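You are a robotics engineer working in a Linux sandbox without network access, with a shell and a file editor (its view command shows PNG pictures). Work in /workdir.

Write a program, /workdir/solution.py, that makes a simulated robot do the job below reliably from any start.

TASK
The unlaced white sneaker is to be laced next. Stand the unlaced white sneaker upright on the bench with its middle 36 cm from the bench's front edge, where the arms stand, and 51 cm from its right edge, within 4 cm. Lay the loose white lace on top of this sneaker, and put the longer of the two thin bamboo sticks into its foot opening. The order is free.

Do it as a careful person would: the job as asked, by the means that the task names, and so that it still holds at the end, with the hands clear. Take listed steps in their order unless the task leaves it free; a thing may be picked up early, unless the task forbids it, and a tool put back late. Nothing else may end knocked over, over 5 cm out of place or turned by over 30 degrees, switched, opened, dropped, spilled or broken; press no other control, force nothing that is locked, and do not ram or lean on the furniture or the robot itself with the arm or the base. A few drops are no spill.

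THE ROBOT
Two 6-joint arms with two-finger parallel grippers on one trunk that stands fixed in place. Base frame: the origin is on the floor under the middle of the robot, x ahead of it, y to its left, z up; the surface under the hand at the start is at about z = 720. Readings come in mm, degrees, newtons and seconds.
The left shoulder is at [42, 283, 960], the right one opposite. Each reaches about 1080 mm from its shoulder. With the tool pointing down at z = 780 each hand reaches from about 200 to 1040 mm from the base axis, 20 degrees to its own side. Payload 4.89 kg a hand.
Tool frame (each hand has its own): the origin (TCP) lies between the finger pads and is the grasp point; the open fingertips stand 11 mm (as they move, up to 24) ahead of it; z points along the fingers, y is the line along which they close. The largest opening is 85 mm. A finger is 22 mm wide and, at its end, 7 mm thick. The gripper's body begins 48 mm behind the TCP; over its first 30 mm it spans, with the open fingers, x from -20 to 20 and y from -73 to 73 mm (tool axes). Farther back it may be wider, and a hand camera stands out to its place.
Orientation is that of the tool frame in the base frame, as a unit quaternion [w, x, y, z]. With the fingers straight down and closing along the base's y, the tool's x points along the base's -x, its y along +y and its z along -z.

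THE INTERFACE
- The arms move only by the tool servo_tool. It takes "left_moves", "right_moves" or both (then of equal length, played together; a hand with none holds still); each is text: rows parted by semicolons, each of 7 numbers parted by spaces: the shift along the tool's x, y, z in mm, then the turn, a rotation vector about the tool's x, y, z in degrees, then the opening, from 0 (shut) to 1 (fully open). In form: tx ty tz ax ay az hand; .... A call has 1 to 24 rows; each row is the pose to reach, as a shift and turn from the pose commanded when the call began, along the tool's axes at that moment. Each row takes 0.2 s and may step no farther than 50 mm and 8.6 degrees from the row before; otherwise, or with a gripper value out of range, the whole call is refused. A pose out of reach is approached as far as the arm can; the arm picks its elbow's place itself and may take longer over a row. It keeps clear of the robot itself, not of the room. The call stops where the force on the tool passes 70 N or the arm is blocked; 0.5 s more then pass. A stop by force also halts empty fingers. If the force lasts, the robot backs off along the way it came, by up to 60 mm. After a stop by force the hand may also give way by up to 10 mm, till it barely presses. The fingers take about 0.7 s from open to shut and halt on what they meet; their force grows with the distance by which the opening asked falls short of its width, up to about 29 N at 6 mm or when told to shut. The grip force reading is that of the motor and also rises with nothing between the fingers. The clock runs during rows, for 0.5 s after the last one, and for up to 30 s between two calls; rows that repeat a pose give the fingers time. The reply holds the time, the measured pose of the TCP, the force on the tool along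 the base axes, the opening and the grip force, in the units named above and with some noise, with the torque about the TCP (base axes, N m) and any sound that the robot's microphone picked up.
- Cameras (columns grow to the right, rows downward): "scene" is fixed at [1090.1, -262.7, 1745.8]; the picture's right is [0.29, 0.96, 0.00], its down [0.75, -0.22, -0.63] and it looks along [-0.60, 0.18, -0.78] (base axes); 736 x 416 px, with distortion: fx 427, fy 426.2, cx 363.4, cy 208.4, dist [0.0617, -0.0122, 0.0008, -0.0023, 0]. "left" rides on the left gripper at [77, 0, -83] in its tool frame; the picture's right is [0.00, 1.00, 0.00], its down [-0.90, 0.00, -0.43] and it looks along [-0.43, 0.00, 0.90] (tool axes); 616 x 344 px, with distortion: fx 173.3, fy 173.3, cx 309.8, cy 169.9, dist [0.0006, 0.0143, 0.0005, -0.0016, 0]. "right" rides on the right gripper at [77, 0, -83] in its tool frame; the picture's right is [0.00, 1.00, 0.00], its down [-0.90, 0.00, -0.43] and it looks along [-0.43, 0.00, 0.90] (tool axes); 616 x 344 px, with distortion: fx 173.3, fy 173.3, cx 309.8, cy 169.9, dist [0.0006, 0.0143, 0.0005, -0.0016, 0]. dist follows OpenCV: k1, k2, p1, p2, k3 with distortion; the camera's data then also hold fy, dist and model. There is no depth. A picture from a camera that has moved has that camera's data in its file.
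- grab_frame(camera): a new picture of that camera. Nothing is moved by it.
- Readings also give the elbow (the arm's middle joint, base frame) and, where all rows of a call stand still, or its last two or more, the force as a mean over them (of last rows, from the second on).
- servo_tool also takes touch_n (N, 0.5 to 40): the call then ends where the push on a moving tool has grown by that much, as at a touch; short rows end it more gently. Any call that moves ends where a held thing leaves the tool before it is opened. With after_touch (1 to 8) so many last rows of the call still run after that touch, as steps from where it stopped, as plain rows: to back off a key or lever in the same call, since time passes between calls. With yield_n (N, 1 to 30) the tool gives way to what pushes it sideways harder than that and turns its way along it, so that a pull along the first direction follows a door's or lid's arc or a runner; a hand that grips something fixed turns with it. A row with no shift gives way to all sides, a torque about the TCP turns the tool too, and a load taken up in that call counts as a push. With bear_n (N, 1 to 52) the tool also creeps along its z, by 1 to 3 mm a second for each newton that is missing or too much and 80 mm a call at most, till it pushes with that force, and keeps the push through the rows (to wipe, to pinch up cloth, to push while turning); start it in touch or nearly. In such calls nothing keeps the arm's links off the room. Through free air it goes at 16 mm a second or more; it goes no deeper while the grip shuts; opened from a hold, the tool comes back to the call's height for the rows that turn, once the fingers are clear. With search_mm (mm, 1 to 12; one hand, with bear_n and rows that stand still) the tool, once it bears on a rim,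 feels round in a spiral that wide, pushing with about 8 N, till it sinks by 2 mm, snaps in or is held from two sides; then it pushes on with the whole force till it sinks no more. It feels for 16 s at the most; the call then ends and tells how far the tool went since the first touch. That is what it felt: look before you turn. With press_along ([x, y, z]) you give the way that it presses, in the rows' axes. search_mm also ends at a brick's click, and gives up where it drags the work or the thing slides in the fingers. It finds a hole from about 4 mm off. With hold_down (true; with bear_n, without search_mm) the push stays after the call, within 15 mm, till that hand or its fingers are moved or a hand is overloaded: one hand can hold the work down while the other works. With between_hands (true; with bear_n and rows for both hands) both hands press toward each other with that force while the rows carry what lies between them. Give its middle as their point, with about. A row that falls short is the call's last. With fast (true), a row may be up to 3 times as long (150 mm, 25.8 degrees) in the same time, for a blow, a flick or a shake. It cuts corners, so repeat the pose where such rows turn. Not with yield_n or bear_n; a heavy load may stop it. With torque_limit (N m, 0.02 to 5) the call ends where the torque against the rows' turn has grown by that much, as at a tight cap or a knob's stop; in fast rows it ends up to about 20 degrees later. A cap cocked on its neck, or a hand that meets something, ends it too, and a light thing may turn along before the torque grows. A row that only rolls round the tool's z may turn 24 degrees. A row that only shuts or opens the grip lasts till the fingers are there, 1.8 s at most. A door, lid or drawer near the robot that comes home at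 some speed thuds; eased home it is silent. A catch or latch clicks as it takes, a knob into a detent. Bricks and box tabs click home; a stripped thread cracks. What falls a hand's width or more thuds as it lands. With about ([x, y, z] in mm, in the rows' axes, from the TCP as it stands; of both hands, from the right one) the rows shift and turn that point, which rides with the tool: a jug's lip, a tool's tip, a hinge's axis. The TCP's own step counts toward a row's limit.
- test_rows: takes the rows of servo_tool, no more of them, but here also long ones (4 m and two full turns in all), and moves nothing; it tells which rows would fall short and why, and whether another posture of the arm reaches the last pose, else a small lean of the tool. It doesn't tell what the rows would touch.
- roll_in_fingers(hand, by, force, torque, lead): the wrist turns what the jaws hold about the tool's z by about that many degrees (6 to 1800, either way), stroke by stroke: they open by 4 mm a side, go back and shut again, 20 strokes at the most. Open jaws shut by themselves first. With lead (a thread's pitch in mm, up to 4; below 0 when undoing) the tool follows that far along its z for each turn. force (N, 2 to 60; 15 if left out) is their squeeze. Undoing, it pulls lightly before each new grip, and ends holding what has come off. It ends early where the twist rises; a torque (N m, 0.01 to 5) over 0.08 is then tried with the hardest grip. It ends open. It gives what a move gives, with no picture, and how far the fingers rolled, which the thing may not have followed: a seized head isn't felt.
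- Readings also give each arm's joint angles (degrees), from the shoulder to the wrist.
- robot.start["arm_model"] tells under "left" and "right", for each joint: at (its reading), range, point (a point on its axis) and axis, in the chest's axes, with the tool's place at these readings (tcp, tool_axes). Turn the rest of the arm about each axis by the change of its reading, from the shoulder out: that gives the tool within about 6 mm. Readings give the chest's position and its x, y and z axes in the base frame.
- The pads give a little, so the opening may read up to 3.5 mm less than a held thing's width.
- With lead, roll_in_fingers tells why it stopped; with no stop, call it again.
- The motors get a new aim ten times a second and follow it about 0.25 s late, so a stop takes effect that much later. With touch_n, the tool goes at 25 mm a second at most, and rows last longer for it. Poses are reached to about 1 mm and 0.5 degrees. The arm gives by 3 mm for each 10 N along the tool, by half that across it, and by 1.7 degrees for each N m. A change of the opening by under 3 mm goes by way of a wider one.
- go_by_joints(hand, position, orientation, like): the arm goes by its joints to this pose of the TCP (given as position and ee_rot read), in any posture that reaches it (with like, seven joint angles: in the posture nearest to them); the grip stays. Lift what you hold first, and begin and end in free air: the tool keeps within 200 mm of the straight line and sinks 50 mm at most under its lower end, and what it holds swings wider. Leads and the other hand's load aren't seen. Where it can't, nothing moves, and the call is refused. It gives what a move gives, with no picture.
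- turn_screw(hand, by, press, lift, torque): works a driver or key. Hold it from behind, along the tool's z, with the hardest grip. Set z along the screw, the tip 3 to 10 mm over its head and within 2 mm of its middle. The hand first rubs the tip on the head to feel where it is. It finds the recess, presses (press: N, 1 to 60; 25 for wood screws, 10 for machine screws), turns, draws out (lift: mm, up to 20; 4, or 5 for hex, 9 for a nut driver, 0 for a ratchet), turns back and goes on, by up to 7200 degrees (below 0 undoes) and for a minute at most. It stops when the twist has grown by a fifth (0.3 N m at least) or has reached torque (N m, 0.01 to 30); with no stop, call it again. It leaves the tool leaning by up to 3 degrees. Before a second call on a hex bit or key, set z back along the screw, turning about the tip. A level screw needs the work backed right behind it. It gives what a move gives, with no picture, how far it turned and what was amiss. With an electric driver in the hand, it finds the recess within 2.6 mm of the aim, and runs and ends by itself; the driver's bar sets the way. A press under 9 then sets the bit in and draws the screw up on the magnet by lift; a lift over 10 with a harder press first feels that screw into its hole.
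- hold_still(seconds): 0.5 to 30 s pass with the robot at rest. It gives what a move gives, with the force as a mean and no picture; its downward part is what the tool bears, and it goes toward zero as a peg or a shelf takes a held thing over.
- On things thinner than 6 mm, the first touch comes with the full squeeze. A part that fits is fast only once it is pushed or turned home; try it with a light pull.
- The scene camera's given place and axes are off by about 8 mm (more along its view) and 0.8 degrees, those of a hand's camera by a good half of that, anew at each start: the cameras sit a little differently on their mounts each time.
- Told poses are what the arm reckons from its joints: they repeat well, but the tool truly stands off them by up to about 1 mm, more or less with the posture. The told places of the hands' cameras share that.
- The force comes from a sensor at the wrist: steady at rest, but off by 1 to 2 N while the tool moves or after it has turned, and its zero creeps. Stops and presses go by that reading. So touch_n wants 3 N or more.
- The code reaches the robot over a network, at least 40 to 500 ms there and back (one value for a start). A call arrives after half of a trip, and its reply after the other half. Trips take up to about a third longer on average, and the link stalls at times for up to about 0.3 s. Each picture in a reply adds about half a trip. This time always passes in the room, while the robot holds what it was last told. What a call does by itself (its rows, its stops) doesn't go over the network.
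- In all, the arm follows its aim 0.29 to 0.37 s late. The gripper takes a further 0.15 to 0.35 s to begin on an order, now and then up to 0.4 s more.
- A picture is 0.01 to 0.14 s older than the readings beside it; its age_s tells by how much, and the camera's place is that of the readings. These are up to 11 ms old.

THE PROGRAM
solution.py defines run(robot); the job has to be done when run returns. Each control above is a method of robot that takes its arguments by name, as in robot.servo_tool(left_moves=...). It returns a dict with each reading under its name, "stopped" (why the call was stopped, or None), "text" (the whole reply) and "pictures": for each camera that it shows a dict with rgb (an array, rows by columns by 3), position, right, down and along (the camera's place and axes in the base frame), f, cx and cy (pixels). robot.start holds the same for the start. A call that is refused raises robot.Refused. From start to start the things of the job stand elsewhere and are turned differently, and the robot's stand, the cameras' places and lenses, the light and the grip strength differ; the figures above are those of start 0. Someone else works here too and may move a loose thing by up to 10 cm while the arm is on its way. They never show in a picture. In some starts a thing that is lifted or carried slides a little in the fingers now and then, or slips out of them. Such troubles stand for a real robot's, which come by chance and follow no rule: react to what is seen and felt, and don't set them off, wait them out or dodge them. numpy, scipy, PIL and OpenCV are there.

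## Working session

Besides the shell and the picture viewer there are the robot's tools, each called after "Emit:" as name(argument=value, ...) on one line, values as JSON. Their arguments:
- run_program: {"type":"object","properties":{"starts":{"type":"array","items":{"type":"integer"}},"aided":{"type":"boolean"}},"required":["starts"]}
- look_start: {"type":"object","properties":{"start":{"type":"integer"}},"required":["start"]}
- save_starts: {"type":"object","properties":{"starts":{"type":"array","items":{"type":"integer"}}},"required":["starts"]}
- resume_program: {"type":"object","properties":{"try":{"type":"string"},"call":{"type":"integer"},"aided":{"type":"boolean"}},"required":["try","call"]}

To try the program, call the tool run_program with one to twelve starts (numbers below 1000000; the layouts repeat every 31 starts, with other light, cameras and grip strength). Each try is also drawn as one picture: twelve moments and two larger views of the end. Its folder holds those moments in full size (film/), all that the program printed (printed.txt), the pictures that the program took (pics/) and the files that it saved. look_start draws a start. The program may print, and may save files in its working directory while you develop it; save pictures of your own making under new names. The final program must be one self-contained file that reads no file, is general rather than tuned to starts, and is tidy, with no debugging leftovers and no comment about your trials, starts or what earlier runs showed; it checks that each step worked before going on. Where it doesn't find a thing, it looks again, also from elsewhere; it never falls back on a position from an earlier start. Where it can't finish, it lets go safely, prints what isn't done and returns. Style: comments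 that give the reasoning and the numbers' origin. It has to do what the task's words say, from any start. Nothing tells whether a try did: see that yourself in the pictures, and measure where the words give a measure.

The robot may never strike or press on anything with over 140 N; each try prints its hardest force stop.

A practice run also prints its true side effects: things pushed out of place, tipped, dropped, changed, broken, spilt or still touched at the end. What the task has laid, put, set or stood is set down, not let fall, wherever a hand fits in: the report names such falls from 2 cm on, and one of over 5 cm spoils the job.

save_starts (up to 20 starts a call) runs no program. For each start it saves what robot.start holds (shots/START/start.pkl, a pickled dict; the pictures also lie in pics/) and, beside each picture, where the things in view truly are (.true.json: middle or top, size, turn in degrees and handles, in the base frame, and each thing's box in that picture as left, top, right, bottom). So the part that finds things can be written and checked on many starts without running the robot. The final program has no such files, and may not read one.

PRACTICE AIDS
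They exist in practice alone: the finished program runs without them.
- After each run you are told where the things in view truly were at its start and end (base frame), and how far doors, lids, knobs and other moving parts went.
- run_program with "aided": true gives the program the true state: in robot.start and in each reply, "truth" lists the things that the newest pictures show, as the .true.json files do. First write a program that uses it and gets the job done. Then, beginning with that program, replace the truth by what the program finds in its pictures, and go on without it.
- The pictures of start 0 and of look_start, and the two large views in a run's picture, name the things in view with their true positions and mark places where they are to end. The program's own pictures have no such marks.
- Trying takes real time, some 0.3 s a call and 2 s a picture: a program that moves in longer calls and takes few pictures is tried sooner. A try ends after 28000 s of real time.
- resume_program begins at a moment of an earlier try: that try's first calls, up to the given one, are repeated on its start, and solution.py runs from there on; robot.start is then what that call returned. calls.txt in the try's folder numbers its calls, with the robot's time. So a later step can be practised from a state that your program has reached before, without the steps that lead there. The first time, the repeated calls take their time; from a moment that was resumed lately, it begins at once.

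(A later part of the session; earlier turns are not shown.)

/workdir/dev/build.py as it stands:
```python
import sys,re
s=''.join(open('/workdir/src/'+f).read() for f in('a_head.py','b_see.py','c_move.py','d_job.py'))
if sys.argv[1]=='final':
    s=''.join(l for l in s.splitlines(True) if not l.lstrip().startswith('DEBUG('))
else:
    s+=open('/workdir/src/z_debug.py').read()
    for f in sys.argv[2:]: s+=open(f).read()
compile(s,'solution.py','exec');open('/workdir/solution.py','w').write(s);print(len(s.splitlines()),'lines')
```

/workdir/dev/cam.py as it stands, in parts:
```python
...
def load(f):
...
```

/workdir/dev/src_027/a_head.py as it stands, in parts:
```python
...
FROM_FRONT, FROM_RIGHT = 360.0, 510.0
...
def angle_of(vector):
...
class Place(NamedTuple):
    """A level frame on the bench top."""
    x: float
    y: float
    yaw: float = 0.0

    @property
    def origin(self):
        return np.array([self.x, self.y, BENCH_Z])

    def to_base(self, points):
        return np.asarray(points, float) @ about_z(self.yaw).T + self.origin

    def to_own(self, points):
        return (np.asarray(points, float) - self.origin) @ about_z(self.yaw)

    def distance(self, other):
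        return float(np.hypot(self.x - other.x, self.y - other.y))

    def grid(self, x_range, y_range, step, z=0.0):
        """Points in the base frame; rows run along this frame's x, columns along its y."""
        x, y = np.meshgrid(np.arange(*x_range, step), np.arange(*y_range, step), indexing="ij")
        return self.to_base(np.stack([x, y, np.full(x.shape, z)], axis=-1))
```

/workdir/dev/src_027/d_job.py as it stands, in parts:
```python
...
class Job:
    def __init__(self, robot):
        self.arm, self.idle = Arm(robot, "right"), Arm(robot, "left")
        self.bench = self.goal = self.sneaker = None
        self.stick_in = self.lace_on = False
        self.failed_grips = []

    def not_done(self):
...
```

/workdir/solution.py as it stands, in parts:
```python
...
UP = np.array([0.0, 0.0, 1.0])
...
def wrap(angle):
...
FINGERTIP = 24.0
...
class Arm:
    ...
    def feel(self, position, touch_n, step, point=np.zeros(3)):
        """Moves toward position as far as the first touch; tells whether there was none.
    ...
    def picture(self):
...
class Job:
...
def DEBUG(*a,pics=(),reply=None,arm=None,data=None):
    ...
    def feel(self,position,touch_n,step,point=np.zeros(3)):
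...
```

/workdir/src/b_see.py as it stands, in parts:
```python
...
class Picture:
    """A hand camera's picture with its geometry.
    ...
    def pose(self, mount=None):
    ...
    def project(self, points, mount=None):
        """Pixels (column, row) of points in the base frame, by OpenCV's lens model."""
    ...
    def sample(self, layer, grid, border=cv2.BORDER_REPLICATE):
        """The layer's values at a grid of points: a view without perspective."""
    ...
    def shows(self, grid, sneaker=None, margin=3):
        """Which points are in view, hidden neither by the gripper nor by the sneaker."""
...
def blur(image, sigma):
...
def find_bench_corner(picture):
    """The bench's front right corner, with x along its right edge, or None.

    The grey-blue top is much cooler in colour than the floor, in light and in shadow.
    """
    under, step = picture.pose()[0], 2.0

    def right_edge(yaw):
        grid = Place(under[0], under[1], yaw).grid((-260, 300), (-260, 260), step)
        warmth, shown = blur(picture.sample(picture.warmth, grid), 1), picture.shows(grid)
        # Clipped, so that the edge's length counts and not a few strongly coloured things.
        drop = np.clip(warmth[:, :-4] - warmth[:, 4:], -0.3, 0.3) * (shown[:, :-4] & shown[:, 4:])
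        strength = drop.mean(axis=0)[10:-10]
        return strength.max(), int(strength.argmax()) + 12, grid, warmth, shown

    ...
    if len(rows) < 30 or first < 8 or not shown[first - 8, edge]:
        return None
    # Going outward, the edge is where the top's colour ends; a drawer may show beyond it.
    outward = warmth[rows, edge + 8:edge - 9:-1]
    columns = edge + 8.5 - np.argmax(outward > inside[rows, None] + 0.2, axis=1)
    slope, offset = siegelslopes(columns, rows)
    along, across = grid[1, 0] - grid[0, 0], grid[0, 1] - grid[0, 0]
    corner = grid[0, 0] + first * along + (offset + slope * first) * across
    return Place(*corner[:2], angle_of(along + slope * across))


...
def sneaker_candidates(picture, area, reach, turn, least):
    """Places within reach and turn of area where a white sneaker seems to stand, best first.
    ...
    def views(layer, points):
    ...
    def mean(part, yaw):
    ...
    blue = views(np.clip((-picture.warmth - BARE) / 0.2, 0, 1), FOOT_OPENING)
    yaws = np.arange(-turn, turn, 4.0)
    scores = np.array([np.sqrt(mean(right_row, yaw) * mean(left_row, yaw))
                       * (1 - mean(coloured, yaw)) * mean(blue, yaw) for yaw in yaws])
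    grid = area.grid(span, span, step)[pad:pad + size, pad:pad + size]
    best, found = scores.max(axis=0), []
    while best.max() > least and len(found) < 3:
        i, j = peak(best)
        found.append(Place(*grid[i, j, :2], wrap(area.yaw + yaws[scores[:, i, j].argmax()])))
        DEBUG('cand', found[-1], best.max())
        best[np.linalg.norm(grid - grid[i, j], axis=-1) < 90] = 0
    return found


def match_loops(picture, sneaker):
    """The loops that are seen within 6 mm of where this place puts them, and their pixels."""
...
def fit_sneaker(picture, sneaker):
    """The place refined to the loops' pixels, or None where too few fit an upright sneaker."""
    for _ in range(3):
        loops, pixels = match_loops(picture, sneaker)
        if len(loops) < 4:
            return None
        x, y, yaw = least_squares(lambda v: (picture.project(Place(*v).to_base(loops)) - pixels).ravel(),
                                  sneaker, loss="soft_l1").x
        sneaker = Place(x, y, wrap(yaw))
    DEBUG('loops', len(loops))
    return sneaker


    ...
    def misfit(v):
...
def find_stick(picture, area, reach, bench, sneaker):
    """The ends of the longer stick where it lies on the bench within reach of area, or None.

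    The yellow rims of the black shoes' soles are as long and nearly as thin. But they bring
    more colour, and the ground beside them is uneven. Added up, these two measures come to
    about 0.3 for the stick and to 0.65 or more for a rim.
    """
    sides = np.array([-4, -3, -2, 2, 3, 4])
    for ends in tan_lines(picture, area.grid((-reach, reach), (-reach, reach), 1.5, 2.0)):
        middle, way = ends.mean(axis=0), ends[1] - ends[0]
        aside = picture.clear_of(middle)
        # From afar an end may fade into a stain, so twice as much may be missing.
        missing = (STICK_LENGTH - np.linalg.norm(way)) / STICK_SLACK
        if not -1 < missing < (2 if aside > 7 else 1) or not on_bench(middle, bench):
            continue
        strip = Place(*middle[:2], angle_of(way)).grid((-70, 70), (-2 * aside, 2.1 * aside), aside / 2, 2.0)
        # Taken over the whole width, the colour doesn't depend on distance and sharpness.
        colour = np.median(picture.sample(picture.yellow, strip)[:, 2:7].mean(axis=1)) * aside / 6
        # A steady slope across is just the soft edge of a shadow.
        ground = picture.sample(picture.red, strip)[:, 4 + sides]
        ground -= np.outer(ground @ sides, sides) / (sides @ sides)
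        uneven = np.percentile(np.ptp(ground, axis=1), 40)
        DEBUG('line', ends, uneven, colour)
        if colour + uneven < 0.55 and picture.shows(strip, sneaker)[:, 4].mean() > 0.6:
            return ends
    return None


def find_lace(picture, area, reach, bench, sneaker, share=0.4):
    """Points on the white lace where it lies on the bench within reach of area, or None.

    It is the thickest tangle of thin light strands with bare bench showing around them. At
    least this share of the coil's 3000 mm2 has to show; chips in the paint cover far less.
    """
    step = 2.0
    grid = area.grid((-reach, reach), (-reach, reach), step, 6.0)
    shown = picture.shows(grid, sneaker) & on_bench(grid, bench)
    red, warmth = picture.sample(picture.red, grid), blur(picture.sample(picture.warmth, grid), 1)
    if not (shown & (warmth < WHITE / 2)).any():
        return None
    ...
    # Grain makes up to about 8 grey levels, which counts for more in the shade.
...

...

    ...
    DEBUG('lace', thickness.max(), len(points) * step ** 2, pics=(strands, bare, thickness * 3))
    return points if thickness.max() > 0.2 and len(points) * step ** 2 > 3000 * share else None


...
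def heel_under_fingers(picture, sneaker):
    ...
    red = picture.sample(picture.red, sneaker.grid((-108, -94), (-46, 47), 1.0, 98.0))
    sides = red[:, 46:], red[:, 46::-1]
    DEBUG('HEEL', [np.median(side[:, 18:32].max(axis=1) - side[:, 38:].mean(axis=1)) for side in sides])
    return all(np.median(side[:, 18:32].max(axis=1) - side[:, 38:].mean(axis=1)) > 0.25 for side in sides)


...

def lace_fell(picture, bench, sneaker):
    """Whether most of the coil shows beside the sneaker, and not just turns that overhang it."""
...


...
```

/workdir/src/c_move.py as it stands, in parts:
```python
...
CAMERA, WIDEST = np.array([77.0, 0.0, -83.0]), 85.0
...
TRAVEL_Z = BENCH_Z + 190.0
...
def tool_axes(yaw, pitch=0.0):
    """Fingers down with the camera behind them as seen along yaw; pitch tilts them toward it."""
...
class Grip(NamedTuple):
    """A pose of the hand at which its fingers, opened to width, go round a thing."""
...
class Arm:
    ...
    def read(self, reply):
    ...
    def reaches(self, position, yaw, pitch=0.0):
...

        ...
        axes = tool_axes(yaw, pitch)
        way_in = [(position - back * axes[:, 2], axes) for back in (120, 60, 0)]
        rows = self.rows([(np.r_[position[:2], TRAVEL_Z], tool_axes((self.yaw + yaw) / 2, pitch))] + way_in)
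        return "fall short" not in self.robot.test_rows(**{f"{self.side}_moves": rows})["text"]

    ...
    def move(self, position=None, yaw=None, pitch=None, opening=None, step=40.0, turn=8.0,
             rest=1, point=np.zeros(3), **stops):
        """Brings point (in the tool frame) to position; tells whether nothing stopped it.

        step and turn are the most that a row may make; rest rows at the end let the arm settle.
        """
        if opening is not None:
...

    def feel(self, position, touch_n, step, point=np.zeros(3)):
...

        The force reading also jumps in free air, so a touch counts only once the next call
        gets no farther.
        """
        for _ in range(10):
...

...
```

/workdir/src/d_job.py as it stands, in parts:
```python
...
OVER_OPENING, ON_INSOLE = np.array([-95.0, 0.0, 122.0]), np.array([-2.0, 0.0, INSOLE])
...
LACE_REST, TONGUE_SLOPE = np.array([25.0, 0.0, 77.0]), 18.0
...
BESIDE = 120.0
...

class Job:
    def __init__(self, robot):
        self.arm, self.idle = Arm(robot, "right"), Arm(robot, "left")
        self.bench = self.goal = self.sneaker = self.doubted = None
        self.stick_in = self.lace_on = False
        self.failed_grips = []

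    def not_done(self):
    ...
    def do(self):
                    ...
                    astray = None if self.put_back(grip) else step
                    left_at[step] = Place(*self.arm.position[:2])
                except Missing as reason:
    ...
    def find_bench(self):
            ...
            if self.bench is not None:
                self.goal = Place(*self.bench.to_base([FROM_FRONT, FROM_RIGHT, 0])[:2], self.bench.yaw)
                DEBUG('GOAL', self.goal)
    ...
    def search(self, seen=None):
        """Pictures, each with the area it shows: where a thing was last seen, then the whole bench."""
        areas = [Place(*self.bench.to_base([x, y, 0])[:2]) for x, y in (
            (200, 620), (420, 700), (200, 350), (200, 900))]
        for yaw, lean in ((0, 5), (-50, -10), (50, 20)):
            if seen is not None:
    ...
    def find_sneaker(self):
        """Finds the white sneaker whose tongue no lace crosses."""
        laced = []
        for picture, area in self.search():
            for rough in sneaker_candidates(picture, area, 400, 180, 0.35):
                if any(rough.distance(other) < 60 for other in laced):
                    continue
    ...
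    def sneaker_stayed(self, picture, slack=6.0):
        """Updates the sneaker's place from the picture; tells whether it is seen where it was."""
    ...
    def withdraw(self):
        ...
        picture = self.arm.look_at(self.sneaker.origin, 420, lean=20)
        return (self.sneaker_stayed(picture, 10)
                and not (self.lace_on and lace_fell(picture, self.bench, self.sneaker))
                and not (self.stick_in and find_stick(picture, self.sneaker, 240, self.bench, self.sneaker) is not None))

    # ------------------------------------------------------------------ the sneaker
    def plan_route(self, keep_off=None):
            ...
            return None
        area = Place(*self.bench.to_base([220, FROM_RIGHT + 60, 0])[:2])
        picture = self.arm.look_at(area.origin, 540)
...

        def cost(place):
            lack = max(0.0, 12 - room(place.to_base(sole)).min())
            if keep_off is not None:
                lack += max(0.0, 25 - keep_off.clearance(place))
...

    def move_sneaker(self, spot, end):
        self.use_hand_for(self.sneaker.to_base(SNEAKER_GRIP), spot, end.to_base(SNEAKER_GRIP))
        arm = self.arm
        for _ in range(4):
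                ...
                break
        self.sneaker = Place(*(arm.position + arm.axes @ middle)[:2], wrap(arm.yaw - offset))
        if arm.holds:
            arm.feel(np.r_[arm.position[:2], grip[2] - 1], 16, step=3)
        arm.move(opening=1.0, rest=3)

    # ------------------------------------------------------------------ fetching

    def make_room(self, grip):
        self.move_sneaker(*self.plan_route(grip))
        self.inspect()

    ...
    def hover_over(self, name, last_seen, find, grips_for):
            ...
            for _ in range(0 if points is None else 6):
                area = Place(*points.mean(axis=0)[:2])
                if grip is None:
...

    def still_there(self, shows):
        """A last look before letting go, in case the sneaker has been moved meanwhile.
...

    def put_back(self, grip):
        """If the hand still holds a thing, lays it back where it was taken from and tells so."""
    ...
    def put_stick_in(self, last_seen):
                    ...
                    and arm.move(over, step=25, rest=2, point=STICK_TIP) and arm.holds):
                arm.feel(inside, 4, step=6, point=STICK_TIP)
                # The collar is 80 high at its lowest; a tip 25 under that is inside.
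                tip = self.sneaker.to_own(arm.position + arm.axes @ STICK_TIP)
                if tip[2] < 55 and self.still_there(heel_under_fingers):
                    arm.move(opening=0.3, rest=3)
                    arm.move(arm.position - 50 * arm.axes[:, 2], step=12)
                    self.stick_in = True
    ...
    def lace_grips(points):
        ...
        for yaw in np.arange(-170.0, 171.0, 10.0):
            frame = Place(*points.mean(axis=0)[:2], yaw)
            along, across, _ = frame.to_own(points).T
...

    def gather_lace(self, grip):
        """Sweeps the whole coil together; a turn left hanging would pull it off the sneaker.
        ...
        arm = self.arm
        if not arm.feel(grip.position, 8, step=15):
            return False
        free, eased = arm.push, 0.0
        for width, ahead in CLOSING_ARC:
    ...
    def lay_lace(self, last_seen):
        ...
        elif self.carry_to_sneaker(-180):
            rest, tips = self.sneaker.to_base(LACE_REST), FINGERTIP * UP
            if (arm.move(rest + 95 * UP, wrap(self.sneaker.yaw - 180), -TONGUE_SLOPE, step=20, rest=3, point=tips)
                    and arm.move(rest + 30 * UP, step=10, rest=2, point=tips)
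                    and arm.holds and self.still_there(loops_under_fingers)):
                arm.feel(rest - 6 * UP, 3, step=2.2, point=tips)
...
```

View /tmp/a.png

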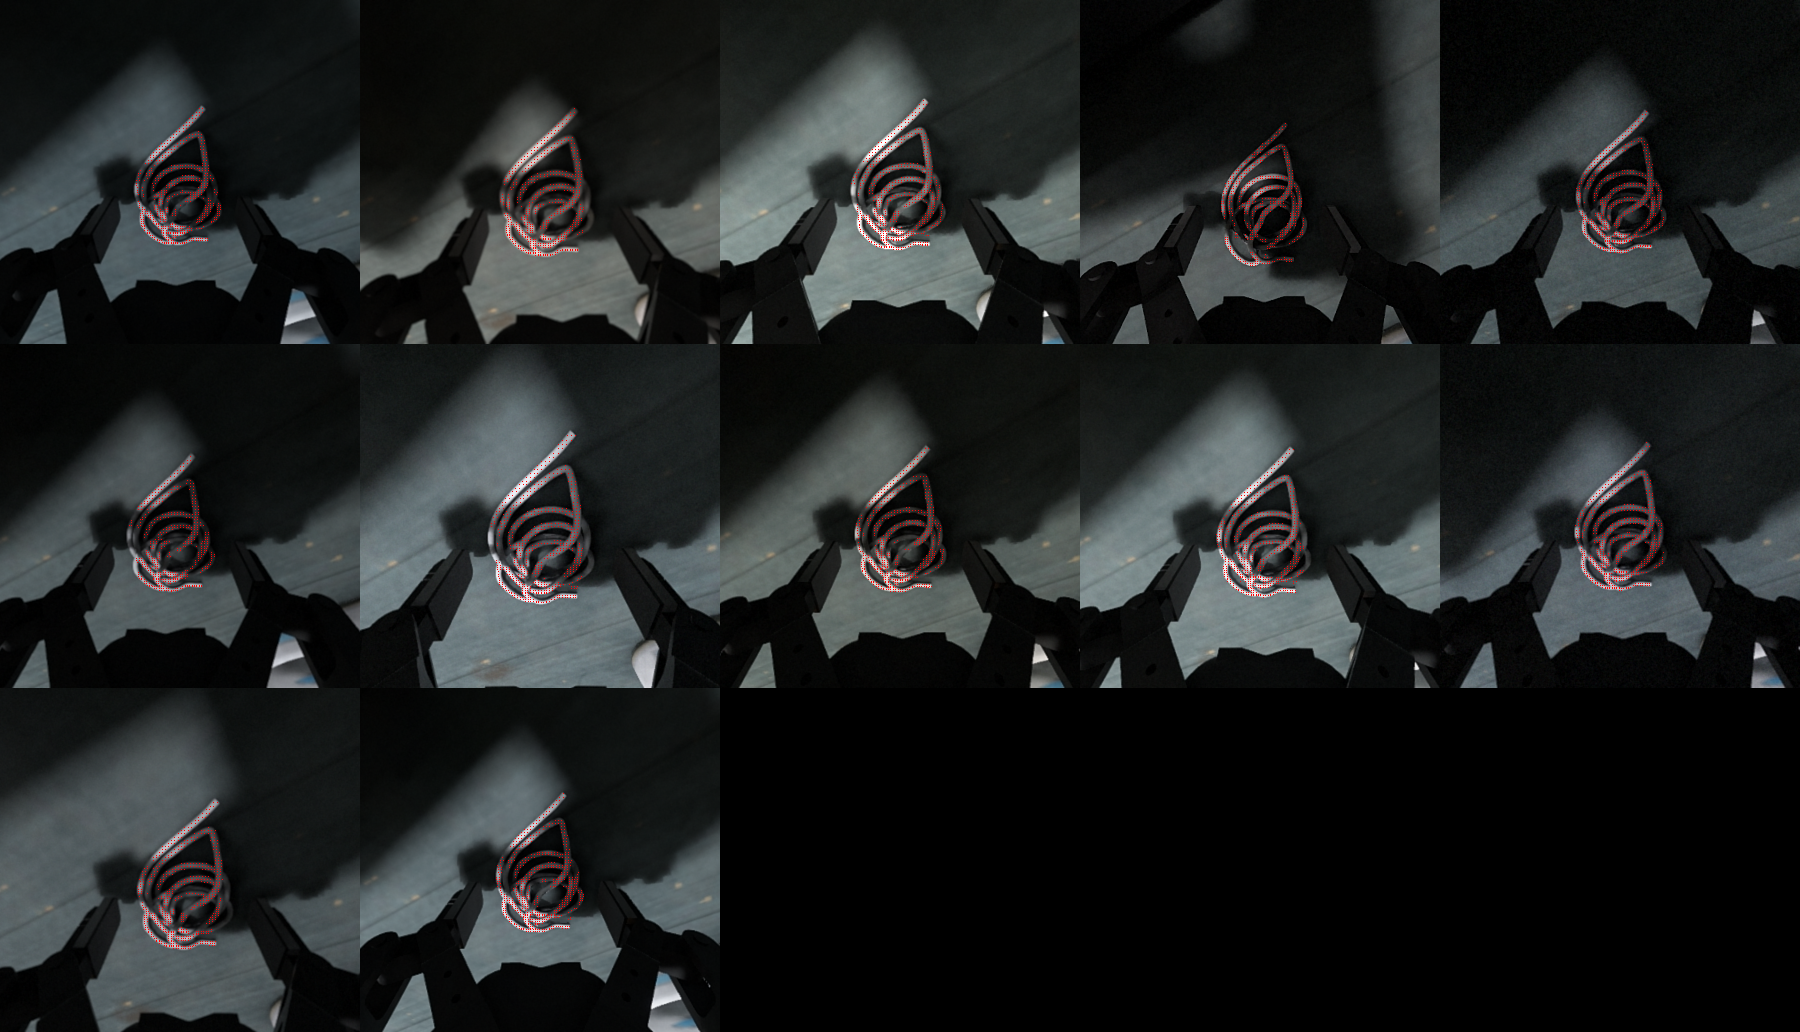

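View /tmp/b.png

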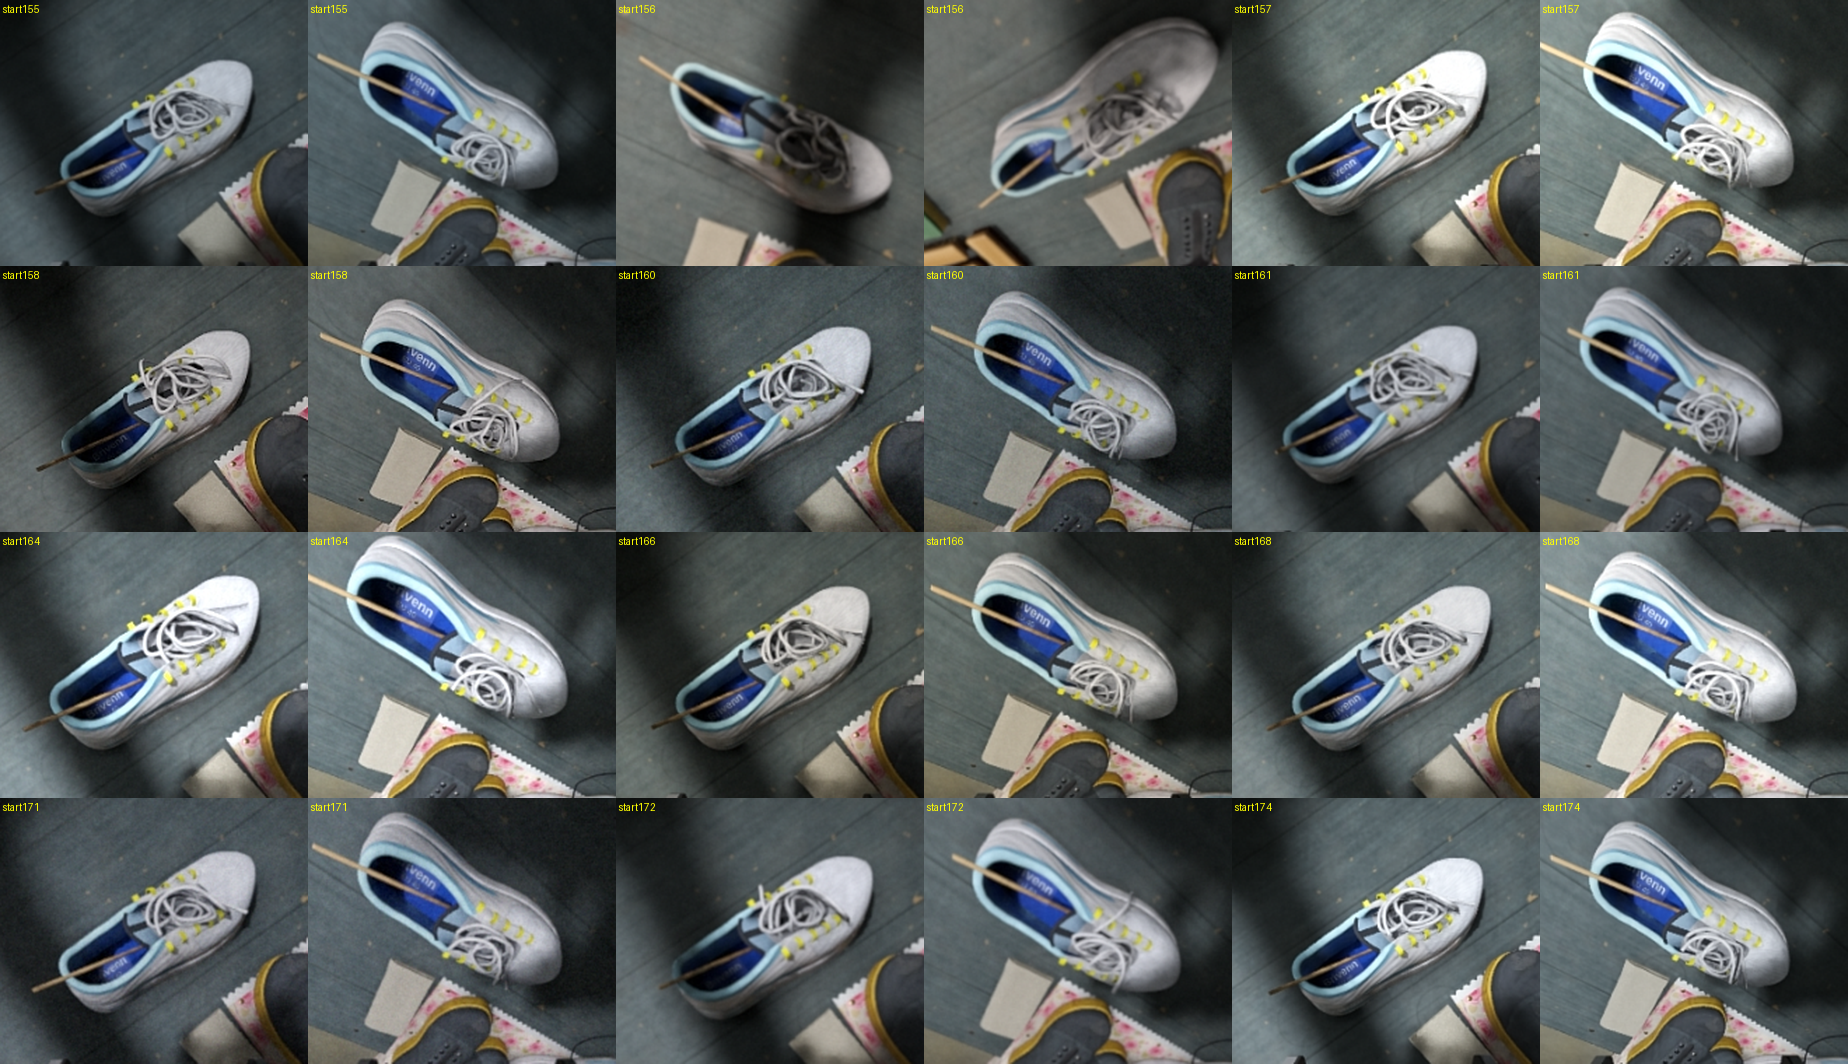

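```bash
cd /workdir && cat dev/data.py; ls shots | tr '\n' ' '; cat > /tmp/t.py <<'E'
exec(open('/workdir/dev/lib.py').read())
import pickle,re,glob
E0=[];E1=[]
for d in sorted(glob.glob('runs/02[5-9]_*')):
    V=pickle.load(open(d+'/views.pkl','rb'))
    out=[]
    # right hand's corrections
    R=[v[1] for v in V if v[1].any()]
    t=open(d+'/log.txt').read();arm='r';ms=[]
    for l in t.split('\n'):
        if re.match(r'  [lr] t',l):arm=l[2]
        if l.startswith('  PIC') and arm=='r':
            m=V[int(l.split()[1])][1]
            if m.any() and not(ms and (ms[-1]==m).all()):ms.append(m)
    for m in [np.zeros(6)]+ms:
        b=find_bench_corner(Picture(V[1][0],m,True));g=b.to_base([360,510,0])[:2]
        true=np.array([485,-120])+50*np.round((g-[485,-120])/50)
        out.append(np.r_[g-true,b.yaw])
    E0.append(out[0]);E1.append(out[1])
    print(d[5:],*out,*ms)
for E in(E0,E1):
    E=np.array(E);print(E.mean(0),E.std(0),np.linalg.norm(E[:,:2],axis=1).max())
E
python3 /tmp/t.py
```

```text
import pickle,glob
def survey():
    for f in sorted(glob.glob('/workdir/runs/008_*/views.pkl')):
        yield f.split('/')[-2],pickle.load(open(f,'rb'))
0 1 10 11 12 13 14 15 16 17 18 19 2 3 4 5 6 7 8 9 025_start0 [-8.   1.6  0. ] [-5.   1.8  0. ] [ 0.2  2.9  0.8 -0.1  0.1  0. ]
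025_start11 [-0.6  6.9  0. ] [-0.3  2.  -0.4] [-2.6 -1.5 -4.  -0.1 -0.1 -0.1]
025_start12 [-3.7  6.2 -0.4] [-2.9  3.6  0. ] [-2.9 -0.2  2.  -0.3 -0.2 -0.1]
025_start14 [-2.   0.3  0. ] [-4.8  3.   0. ] [ 0.7  1.2 -4.4  0.2  0.   0. ]
025_start15 [-5.1  2.9  0. ] [-4.1  3.9  0. ] [ 1.   1.6 -0.9 -0.   0.  -0. ]
025_start16 [-6.7 -1.   0. ] [-0.1  2.5  0. ] [ 1.5  0.6  4.7 -0.3  0.2  0.1]
025_start17 [-2.3  0.5  0. ] [-0.6  3.7 -0.3] [ 1.1 -0.4 -1.9  0.1  0.4  0.1]
025_start18 [-6.6  2.6  0. ] [-1.3  2.7  0. ] [ 0.1  1.9  3.6 -0.2  0.1  0.1]
025_start19 [-0.9 -7.9 -0.3] [ 0.4  0.2 -0.4] [ 6.1  3.1 -4.2 -0.3  0.3  0.1]
025_start2 [1.9 5.4 0. ] [-3.1  2.1  0. ] [-3.3 -1.5 -3.8  0.2 -0.1 -0. ]
025_start35 [ 9.8  0.7 -1. ] [ 4.1 -3.2 -1. ] [-1.8 -1.  -6.7 -0.1 -0.1 -0.1]
025_start5 [4.9 2.6 0. ] [-3.5  3.8  0. ] [ 1.2 -3.7 -2.5  0.3  0.1  0.1]
026_start63 [-4.5  1.6  0. ] [-2.3  4.   0. ] [ 0.4  0.9 -1.6 -0.3  0.  -0. ]
026_start65 [3.7 5.7 0. ] [-0.1  1.6  0. ] [-2.2 -2.  -4.7  0.  -0.2 -0.1]
026_start66 [7.1 3.4 0. ] [-3.1  2.   0. ] [-0.4 -3.2 -7.6  0.1 -0.  -0. ]
026_start68 [-5.9 -0.9  0. ] [-1.4  2.8  0. ] [ 3.7  2.5  0.5 -0.4  0.2  0. ]
026_start69 [-3.8  3.1  0. ] [-2.3  1.9  0. ] [-1.2  0.5 -2.2 -0.2 -0.  -0. ]
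026_start70 [-1.8  1.5  0. ] [-10.1   5.4   1. ] [-2.3  0.6  0.4  0.   0.1  0. ]
026_start71 [-1.2  0.5  0.1] [-3.3  4.3  0.3] [ 2.7 -1.9 -1.1 -0.   0.1  0. ]
026_start72 [-5.   4.8  0. ] [-5.3  4.4  0. ] [-0.4  1.  -2.9 -0.  -0.1  0. ]
026_start75 [-2.8  5.9  0. ] [-3.3  4.3  0. ] [-1.6  0.1 -1.5 -0.2 -0.2 -0.1]
026_start79 [-2.8 -1.3  0. ] [-5.2  2.7  0. ] [ 2.  -0.9  0.8  0.2  0.4  0.1]
026_start81 [-1.2 -8.1 -1. ] [ 4.2  0.4 -1. ] [ 6.6  1.5 -0.  -0.5  0.3  0.1]
026_start93 [-6.5  1.7  0. ] [-1.9  2.7  0. ] [ 1.   5.9 -1.6 -0.2  0.1  0. ]
027_start100 [-9.8  4.9 -0.4] [ 3.2  0.5 -0.6] [-2.5  2.5  2.4 -0.8 -0.2 -0. ]
027_start102 [-4.1  5.8  0. ] [-2.1  1.5  0. ] [-2.3 -0.6  1.3 -0.2 -0.1 -0.1]
027_start105 [-4.1  4.4  0. ] [-2.6  1.   0. ] [-3.5  1.4 -4.  -0.4 -0.1 -0.1]
027_start108 [11.5 -4.2 -1. ] [ 1.1 -0.3 -0.5] [ 2.1 -0.9 -3.4  0.3  0.1 -0. ]
027_start109 [-7.   0.1  0. ] [-2.2  2.6  0. ] [ 0.5  1.8 -2.  -0.4  0.2  0.1]
027_start111 [-7.5  8.2  1. ] [-9.8  6.1  0.7] [-0.2 -1.2 -4.2  0.2 -0.   0. ]
027_start126 [ 1.5  7.6 -0.6] [ 1.2  1.2 -0.6] [-4.3  0.5 -2.5  0.  -0.2 -0.1]
027_start135 [-0.3 -0.6 -0.6] [ 2.8  1.7 -0.4] [ 1.2  3.5 -1.1 -0.4  0.  -0. ]
027_start63 [-6.1  3.1  0. ] [-3.7  3.7  0. ] [ 0.6  1.1 -1.5 -0.3  0.  -0. ]
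027_start69 [-3.5  3.4  0. ] [-1.7  2.1  0. ] [-1.3  0.6 -1.8 -0.3 -0.  -0. ]
027_start94 [ 7.  -2.2 -0.5] [ 3.8 -0.9 -0.6] [ 1.  -2.6 -4.7  0.   0.1 -0. ]
027_start96 [-3.2 -0.1 -0.4] [-2.4  3.6  0. ] [ 1.3  1.8  1.8 -0.4  0.  -0. ]
028_start127 [-6.8  2.7  0. ] [-4.7  2.5  0. ] [-0.2  0.3 -0.5 -0.3 -0.  -0. ]
028_start129 [ 6.5 -0.9 -0.7] [ 3.4 -0.1 -0.8] [ 1.   1.4 -8.9  0.   0.   0. ]
028_start138 [0.4 4.9 0. ] [-6.   3.1  0. ] [-1.8 -0.8 -4.   0.4 -0.1 -0. ]
029_start155 [ 5.6 -2.9 -0.6] [-2.5  2.7  0. ] [ 1.6  3.5 -9.2 -0.1  0.1  0.1]
029_start156 [-7.7 11.5  1. ] [-8.2  3.5  0.7] [-4.2 -3.8  0.4  0.  -0.2 -0.1]
029_start157 [-7.2  1.2 -0.3] [-0.8  1.9 -0.3] [ 0.6  4.5  0.9 -0.2  0.1  0. ]
029_start158 [12.4 -0.7 -0.8] [ 3.4 -0.3 -0.7] [-0.3 -2.9 -8.   0.1  0.  -0. ]
029_start160 [-0.2  2.1  0. ] [-5.4  1.4  0. ] [-0.7 -1.1 -5.2  0.2 -0.1  0. ]
029_start161 [-2.4 -6.   0. ] [-3.4  3.   0. ] [ 7.   1.7 -5.7 -0.2  0.3  0.1]
029_start164 [-14.2   3.    0. ] [-2.3  2.6  0. ] [-0.5  0.7 12.2 -0.5 -0.1 -0.1]
029_start166 [-4.   3.2  0. ] [-2.7  3.   0. ] [-0.2  2.7 -2.5 -0.2 -0.  -0.1]
029_start168 [-3.3  5.1 -0.4] [ 2.2  0.5 -0.4] [-1.5  0.8  1.8 -0.4 -0.3 -0.1]
029_start171 [-7.6  1.1  0. ] [-2.7  2.4  0. ] [-0.7  4.9 -3.6 -0.5  0.1  0.1]
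029_start172 [ 4.3  5.2 -0.5] [ 1.5  2.  -0.6] [-2.9 -2.2  0.5  0.3  0.1 -0. ]
029_start174 [-0.6 -1.2  0. ] [-1.8  1.5  0. ] [ 0.6  2.6 -8.4 -0.2  0.1 -0. ]
[-1.8  1.9 -0.1] [5.5 3.8 0.4] 14.513442045221433
[-1.9  2.3 -0.1] [3.3 1.6 0.4] 11.584443580890648
```

```bash
cd /workdir && cp -r src dev/src_029 && cat > /tmp/e.py <<'E'
def sub(f,a,b):
    p='/workdir/src/'+f;s=open(p).read();assert s.count(a)==1,(f,a,s.count(a));open(p,'w').write(s.replace(a,b))
sub('b_see.py','''    return points if thickness.max() > 0.2 and len(points) * step ** 2 > 3000 * share else None
''','''    # A whole coil is about 0.4 thick by this measure, and half of that will do.
    thick = thickness.max() > min(0.2, share / 2)
    return points if thick and len(points) * step ** 2 > 3000 * share else None
''')
sub('b_see.py','''    sides = red[:, 46:], red[:, 46::-1]
    DEBUG('HEEL', [np.median(side[:, 18:32].max(axis=1) - side[:, 38:].mean(axis=1)) for side in sides])
    return all(np.median(side[:, 18:32].max(axis=1) - side[:, 38:].mean(axis=1)) > 0.25 for side in sides)
''','''    lighter = [np.median(side[:, 18:32].max(axis=1) - side[:, 38:].mean(axis=1))
               for side in (red[:, 46:], red[:, 46::-1])]
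    DEBUG('HEEL', lighter)
    return min(lighter) > 0.25
''')
sub('d_job.py','''        self.bench = self.goal = self.sneaker = self.doubted = None
        self.stick_in = self.lace_on = False
        self.failed_grips = []
''','''        self.bench = self.goal = self.sneaker = None
        self.stick_in = self.lace_on = False
        self.failed_grips, self.doubted = [], []
''')
p='/workdir/src/d_job.py';s=open(p).read()
i=s.index('    def still_there(');j=s.index('    def put_back(')
s=s[:i]+'''    def still_there(self, place, shows):
        """A last look before the fingers shut or open, in case someone has just moved the thing.

        The hand or its shadow may hide it, so a place that was doubted and found again is trusted.
        """
        if any(place.distance(other) < 10 for other in self.doubted) or shows(self.arm.picture(), place):
            return True
        self.doubted.append(place)
        return False

'''+s[j:];open(p,'w').write(s)
sub('d_job.py','self.still_there(heel_under_fingers)','self.still_there(self.sneaker, heel_under_fingers)')
sub('d_job.py','self.still_there(loops_under_fingers)','self.still_there(self.sneaker, loops_under_fingers)')
sub('d_job.py','''    def gather_lace(self, grip):''','''    def coil_between_fingers(self, picture, place):
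        """Whether the coil's middle is within 20 of theirs; from so near they hide part of it."""
        points = find_lace(picture, place, 150, self.bench, self.sneaker, share=0.2)
        DEBUG('COIL', None if points is None else place.distance(Place.under(points)))
        return points is not None and place.distance(Place.under(points)) < 20

    def gather_lace(self, grip):''')
sub('d_job.py','''        if not arm.feel(grip.position, 8, step=15):
            return False
''','''        tips = Place.under(grip.position + FINGERTIP * arm.axes[:, 2])
        if not (arm.feel(grip.position, 8, step=15) and self.still_there(tips, self.coil_between_fingers)):
            return False
''')
sub('a_head.py','''    @property
    def origin(self):''','''    @classmethod
    def under(cls, points, yaw=0.0):
        """The place under a point, or under the middle of several."""
        return cls(*np.reshape(points, (-1, 3)).mean(axis=0)[:2], yaw)

    @property
    def origin(self):''')
sub('b_see.py','Place(under[0], under[1], yaw)','Place.under(camera, yaw)')
sub('b_see.py','under, step = picture.pose()[0], 2.0','camera, step = picture.pose()[0], 2.0')
sub('b_see.py','Place(*corner[:2], ','Place.under(corner, ')
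sub('b_see.py','Place(*grid[i, j, :2], ','Place.under(grid[i, j], ')
sub('b_see.py','''        strip = Place(*middle[:2], angle_of(way)).grid((-70, 70), (-2 * aside, 2.1 * aside), aside / 2, 2.0)
''','''        frame = Place.under(middle, angle_of(way))
        strip = frame.grid((-70, 70), (-2 * aside, 2.1 * aside), aside / 2, 2.0)
''')
sub('d_job.py','Place(*self.arm.position[:2])','Place.under(self.arm.position)')
sub('d_job.py','Place(*self.bench.to_base([FROM_FRONT, FROM_RIGHT, 0])[:2], self.bench.yaw)','Place.under(self.bench.to_base([FROM_FRONT, FROM_RIGHT, 0]))')
sub('d_job.py','''        areas = [Place(*self.bench.to_base([x, y, 0])[:2]) for x, y in (
            (200, 620), (420, 700), (200, 350), (200, 900))]
''','''        # From 500 up a picture covers about 760, so these four overlap on all that the arms reach.
        areas = [Place.under(self.bench.to_base([x, y, 0]))
                 for x, y in ((200, 620), (420, 700), (200, 350), (200, 900))]
''')
sub('d_job.py','Place(*self.bench.to_base([220, FROM_RIGHT + 60, 0])[:2])','Place.under(self.bench.to_base([220, FROM_RIGHT + 60, 0]))')
sub('d_job.py','Place(*(arm.position + arm.axes @ middle)[:2], ','Place.under(arm.position + arm.axes @ middle, ')
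sub('d_job.py','area = Place(*points.mean(axis=0)[:2])','area = Place.under(points)')
sub('d_job.py','frame = Place(*points.mean(axis=0)[:2], yaw)','frame = Place.under(points, yaw)')
sub('d_job.py','''        return (self.sneaker_stayed(picture, 10)
                and not (self.lace_on and lace_fell(picture, self.bench, self.sneaker))
                and not (self.stick_in and find_stick(picture, self.sneaker, 240, self.bench, self.sneaker) is not None))
''','''        return (self.sneaker_stayed(picture, 10)
                and not (self.lace_on and lace_fell(picture, self.bench, self.sneaker))
                and not (self.stick_in and stick_fell(picture, self.bench, self.sneaker)))
''')
sub('b_see.py','''def lace_fell(''','''def stick_fell(picture, bench, sneaker):
    """Whether the stick lies on the bench beside the sneaker."""
    return find_stick(picture, sneaker, 240, bench, sneaker) is not None


def lace_fell(''')
E
python3 /tmp/e.py && python3 dev/build.py final && awk 'length>104{print FILENAME": "FNR": "length": "$0}' solution.py; python3 -m pyflakes solution.py 2>&1 | head
```

```text
1140 lines
solution.py: 253: 105:         heights = {z: blur(picture.sample(layer, area.grid(span, span, step, z), cv2.BORDER_CONSTANT), 1)
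solution.py: 298: 105:         x, y, yaw = least_squares(lambda v: (picture.project(Place(*v).to_base(loops)) - pixels).ravel(),
solution.py: 601: 108:         rows = self.rows([(np.r_[position[:2], TRAVEL_Z], tool_axes((self.yaw + yaw) / 2, pitch))] + way_in)
solution.py: 972: 105:             return np.linalg.norm(grip.position - other.position) < 20 and abs(grip.yaw - other.yaw) < 25
solution.py: 993: 106:             if not arm.holds or not arm.move(camera - tool_axes(yaw) @ CAMERA, yaw, 0.0, step=25, rest=2):
solution.py: 1004: 105:         if any(place.distance(other) < 10 for other in self.doubted) or shows(self.arm.picture(), place):
solution.py: 1046: 113:             beside, over, inside = self.sneaker.to_base([OVER_OPENING + (0, BESIDE, 0), OVER_OPENING, ON_INSOLE])
solution.py: 1077: 106:                 position = frame.to_base([0, sides.mean(), 11 * abs(axes[2, 0])]) - FINGERTIP * axes[:, 2]
solution.py: 1093: 107:         if not (arm.feel(grip.position, 8, step=15) and self.still_there(tips, self.coil_between_fingers)):
solution.py: 1097: 106:             arm.move(grip.position + (FINGERTIP - ahead - eased) * arm.axes[:, 2], opening=width / WIDEST)
solution.py: 1109: 114:             if (arm.move(rest + 95 * UP, wrap(self.sneaker.yaw - 180), -TONGUE_SLOPE, step=20, rest=3, point=tips)
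python3.13: No module named pyflakes
```

```bash
cd /workdir && cat > /tmp/e.py <<'E'
def sub(f,a,b):
    p='/workdir/src/'+f;s=open(p).read();assert s.count(a)==1,(f,a,s.count(a));open(p,'w').write(s.replace(a,b))
sub('b_see.py','''        heights = {z: blur(picture.sample(layer, area.grid(span, span, step, z), cv2.BORDER_CONSTANT), 1)
                   for z in set(points[:, 2])}
        return [(point, heights[point[2]]) for point in points]
''','''        """Each point with the layer as it looks from straight above at that point's height."""
        grids = {z: area.grid(span, span, step, z) for z in set(points[:, 2])}
        flat = {z: blur(picture.sample(layer, grids[z], cv2.BORDER_CONSTANT), 1) for z in grids}
        return [(point, flat[point[2]]) for point in points]
''')
sub('b_see.py','''    for _ in range(3):
        loops, pixels = match_loops(picture, sneaker)
        if len(loops) < 4:
            return None
        x, y, yaw = least_squares(lambda v: (picture.project(Place(*v).to_base(loops)) - pixels).ravel(),
                                  sneaker, loss="soft_l1").x
''','''    def misfit(v, loops, pixels):
        return (picture.project(Place(*v).to_base(loops)) - pixels).ravel()

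    for _ in range(3):
        loops, pixels = match_loops(picture, sneaker)
        if len(loops) < 4:
            return None
        x, y, yaw = least_squares(misfit, sneaker, loss="soft_l1", args=(loops, pixels)).x
''')
sub('c_move.py','''        way_in = [(position - back * axes[:, 2], axes) for back in (120, 60, 0)]
        rows = self.rows([(np.r_[position[:2], TRAVEL_Z], tool_axes((self.yaw + yaw) / 2, pitch))] + way_in)
''','''        between = np.r_[position[:2], TRAVEL_Z], tool_axes((self.yaw + yaw) / 2, pitch)
        rows = self.rows([between] + [(position - back * axes[:, 2], axes) for back in (120, 60, 0)])
''')
sub('c_move.py','''        step and turn are the most that a row may make; rest rows at the end let the arm settle.
''','''        step and turn are the most that a row may make, within the robot's limits of 50 and 8.6;
        rest rows at the end let the arm settle.
''')
sub('c_move.py','''        The force reading also jumps in free air, so a touch counts only once the next call
        gets no farther.
''','''        The force reading is off by 1 to 2 N in motion, so touch_n is 3 N or more, the more the
        faster. It may also jump in free air: a touch counts only once the next call gets no farther.
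''')
sub('d_job.py','''            return np.linalg.norm(grip.position - other.position) < 20 and abs(grip.yaw - other.yaw) < 25
''','''            return (np.linalg.norm(grip.position - other.position) < 20
                    and abs(grip.yaw - other.yaw) < 25)
''')
sub('d_job.py','''            if not arm.holds or not arm.move(camera - tool_axes(yaw) @ CAMERA, yaw, 0.0, step=25, rest=2):
''','''            position = camera - tool_axes(yaw) @ CAMERA
            if not (arm.holds and arm.move(position, yaw, 0.0, step=25, rest=2)):
''')
sub('d_job.py','''        if any(place.distance(other) < 10 for other in self.doubted) or shows(self.arm.picture(), place):
''','''        trusted = any(place.distance(other) < 10 for other in self.doubted)
        if trusted or shows(self.arm.picture(), place):
''')
sub('d_job.py','''            beside, over, inside = self.sneaker.to_base([OVER_OPENING + (0, BESIDE, 0), OVER_OPENING, ON_INSOLE])
''','''            beside, over = self.sneaker.to_base([OVER_OPENING + (0, BESIDE, 0), OVER_OPENING])
''')
sub('d_job.py','arm.feel(inside, 4,','arm.feel(self.sneaker.to_base(ON_INSOLE), 4,')
sub('d_job.py','''                    arm.move(opening=0.3, rest=3)
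''','''                    # Opened by only 25, the fingers guide the stick onto the middle of the collar.
                    arm.move(opening=0.3, rest=3)
''')
sub('d_job.py','''                position = frame.to_base([0, sides.mean(), 11 * abs(axes[2, 0])]) - FINGERTIP * axes[:, 2]
                yield cost + 0.08 * abs(pitch), Grip(position, yaw, pitch, WIDEST)
''','''                tips = frame.to_base([0, sides.mean(), 11 * abs(axes[2, 0])])
                yield cost + 0.08 * abs(pitch), Grip(tips - FINGERTIP * axes[:, 2], yaw, pitch, WIDEST)
''')
sub('d_job.py','''        if not (arm.feel(grip.position, 8, step=15) and self.still_there(tips, self.coil_between_fingers)):
''','''        if not (arm.feel(grip.position, 8, step=15)
                and self.still_there(tips, self.coil_between_fingers)):
''')
sub('d_job.py','''            arm.move(grip.position + (FINGERTIP - ahead - eased) * arm.axes[:, 2], opening=width / WIDEST)
''','''            deeper = FINGERTIP - ahead - eased
            arm.move(grip.position + deeper * arm.axes[:, 2], opening=width / WIDEST)
''')
sub('d_job.py','''            rest, tips = self.sneaker.to_base(LACE_REST), FINGERTIP * UP
            if (arm.move(rest + 95 * UP, wrap(self.sneaker.yaw - 180), -TONGUE_SLOPE, step=20, rest=3, point=tips)
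''','''            rest, tips = self.sneaker.to_base(LACE_REST), np.array([0.0, 0.0, FINGERTIP])
            yaw = wrap(self.sneaker.yaw - 180)
            # The coil reaches up to 70 from the fingertips, so it comes in higher than that.
            if (arm.move(rest + 95 * UP, yaw, -TONGUE_SLOPE, step=20, rest=3, point=tips)
''')
sub('d_job.py','''    def move_sneaker(self, spot, end):
''','''    def move_sneaker(self, spot, end):
        """One attempt to carry the sneaker to spot, turn it there and stand it at end."""
''')
sub('d_job.py','''        if arm.holds:
            arm.feel(np.r_[arm.position[:2], grip[2] - 1], 16, step=3)
''','''        if arm.holds:
            # It may have slid in the fingers, so it goes down by feel; 16 N is well over its weight.
            arm.feel(np.r_[arm.position[:2], grip[2] - 1], 16, step=3)
''')
sub('d_job.py','''    def make_room(self, grip):
''','''    def make_room(self, grip):
        """Takes the sneaker out of the way of this grip."""
''')
sub('d_job.py','''        def cost(place):
''','''        def cost(place):
            # 12 of room round the sole covers the errors in seeing; any lack outweighs distance.
''')
sub('d_job.py','''class Job:
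''','''class Job:
    """The steps of the job, and what the pictures last showed of it."""

''')
sub('d_job.py','''        """Finds the white sneaker whose tongue no lace crosses."""
''','''        """Finds the white sneaker whose tongue no lace crosses; it scores about 0.7, and half will do."""
'''.replace('; it scores about 0.7, and half will do',''))
sub('d_job.py','''            for rough in sneaker_candidates(picture, area, 400, 180, 0.35):
''','''            # A white sneaker in plain view scores about 0.7; half of that is worth a closer look.
            for rough in sneaker_candidates(picture, area, 400, 180, 0.35):
''')
E
python3 /tmp/e.py && python3 dev/build.py final && awk 'length>104{print FILENAME": "FNR": "length": "$0}' solution.py
python3 - <<'E'
import ast,re
s=open('/workdir/solution.py').read();t=ast.parse(s)
names=set()
for n in ast.walk(t):
    if isinstance(n,(ast.FunctionDef,ast.ClassDef)):names.add(n.name)
    if isinstance(n,ast.alias):names.add(n.asname or n.name)
    if isinstance(n,ast.Name) and isinstance(n.ctx,ast.Store):names.add(n.id)
print('once:',[n for n in names if len(re.findall(r'\b%s\b'%re.escape(n),s))<2])
E
python3 dev/build.py dev && timeout 500 python3 dev/mock.py 3 | tail; grep -E "HEEL|UNDER|COIL" /tmp/mock0/log.txt
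```

```text
1159 lines
once: []
1201 lines
Done: the sneaker stands at its place, with the stick in it and the lace on top.
rounds 4
The unlaced white sneaker wasn't found.
Not finished: the sneaker isn't at its place; the stick isn't in the foot opening; the lace isn't on the sneaker.
rounds 0
The white lace wasn't found.
Not finished: the lace isn't on the sneaker.
rounds 7
HEEL [-1.014, 0.454]
COIL 1.253
```

```bash
cd /workdir && cat > dev/x_off.py <<'E'
def _before(robot):
    c=Job.carry_to_sneaker;g=Job.gather_lace;done=set()
    def carry(self,offset):
        r=c(self,offset)
        if r and offset not in done:
            done.add(offset);self.sneaker=Place(self.sneaker.x-75,self.sneaker.y+(30 if offset else -20),self.sneaker.yaw);DEBUG('OFFSET')
        return r
    def gather(self,grip):
        if 'g' not in done:
            done.add('g');grip=grip._replace(position=grip.position+[0,-55,0]);self.arm.move(grip.hover);DEBUG('OFFSET')
        return g(self,grip)
    Job.carry_to_sneaker=carry;Job.gather_lace=gather
E
python3 dev/build.py dev dev/x_off.py; sed -n 1,45p runs/029_start155/calls.txt | cut -c1-100
```

```text
1213 lines
1 3.3 s servo_tool
2 6.9 s servo_tool
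3 7.0 s grab_frame
4 8.8 s servo_tool
5 8.9 s grab_frame
6 13.4 s servo_tool
7 13.5 s grab_frame
8 16.2 s servo_tool
9 16.3 s grab_frame
10 19.7 s servo_tool
11 19.8 s grab_frame
12 22.8 s servo_tool
13 22.9 s grab_frame
14 26.3 s servo_tool
15 26.4 s grab_frame
16 28.3 s servo_tool
17 32.3 s servo_tool
18 34.9 s servo_tool
19 36.8 s servo_tool
20 39.4 s servo_tool
21 43.7 s servo_tool
22 46.2 s servo_tool
23 49.8 s servo_tool
24 51.3 s servo_tool
25 53.5 s servo_tool
26 56.2 s servo_tool
27 56.3 s grab_frame
28 59.6 s servo_tool
29 59.7 s grab_frame
30 63.2 s servo_tool
31 63.3 s grab_frame
32 66.6 s servo_tool
33 66.7 s grab_frame
34 67.0 s test_rows
35 70.0 s servo_tool
36 71.3 s servo_tool
37 71.4 s grab_frame
38 71.7 s test_rows
39 73.7 s servo_tool
40 79.1 s servo_tool
41 81.4 s servo_tool
42 82.6 s servo_tool
43 84.5 s servo_tool
44 87.8 s servo_tool
45 90.6 s servo_tool
```

Emit:
resume_program(try="029_start155", call=29)

```text
start 155: the program ran to its end; ended at 374 s after 167 calls; force stops 0; side effects: none; picture: runs/030_start155/film.png
truly, at the start (base frame, mm): unlaced white sneaker middle [317.0, 56.0, 773.0], turned -42.0 degrees; workbench top [535.0, -20.0, 720.0], turned -90.0 degrees; white lace middle [351.0, -257.0, 727.0]; bamboo lacing stick middle [570.0, 125.0, 722.0], turned 65.0 degrees; shoe cleaner spray trigger middle [509.0, -531.0, 900.0], turned to -0.0 degrees (shut 0.0, open 20.0); brown dusting brush middle [705.0, -385.0, 737.0], turned -2.0 degrees; pale buffing brush middle [645.0, -510.0, 737.0], turned -95.0 degrees; lid of the black polish middle [815.0, -450.0, 735.0], turned -90.0 degrees; black polishing brush middle [720.0, -515.0, 737.0], turned -86.0 degrees; sponge middle [550.0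, -450.0, 736.0]; tin of black polish middle [815.0, -450.0, 730.0], turned -90.0 degrees; shoe cleaner spray middle [520.0, -560.0, 832.0], turned -70.0 degrees; lid of the clear polish middle [810.0, -560.0, 735.0], turned -90.0 degrees; tin of clear polish middle [810.0, -560.0, 730.0], turned -90.0 degrees; white sneaker middle [691.0, 245.0, 773.0], turned -54.0 degrees; cream polishing rag middle [722.0, -133.0, 726.0], its own corners [[643.0, -107.0, 723.0], [645.0, -108.0, 729.0], [794.0, -97.0, 729.0], [792.0, -94.0, 723.0]], 55% lying open
truly, at the end (base frame, mm): unlaced white sneaker middle [538.0, -125.0, 773.0], turned 90.0 degrees; workbench top [535.0, -20.0, 720.0], turned -90.0 degrees; white lace middle [547.0, -98.0, 806.0]; bamboo lacing stick middle [539.0, -198.0, 792.0], turned 90.0 degrees; cream polishing rag middle [722.0, -133.0, 726.0], its own corners [[643.0, -107.0, 723.0], [645.0, -108.0, 729.0], [794.0, -97.0, 729.0], [792.0, -94.0, 723.0]], 55% lying open; black canvas shoe middle [757.0, -32.0, 764.0], turned 169.0 degrees; shoe cleaner spray trigger middle [509.0, -531.0, 900.0], turned to -0.0 degrees (shut 0.0, open 20.0)
truly, parts that move: shoe cleaner spray trigger turns from 0 (shut) to 20 (open) degrees: -0 at the start, -0 to -0 on the way, -0 at the end
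Done: the sneaker stands at its place, with the stick in it and the lace on top.
rounds 6
```

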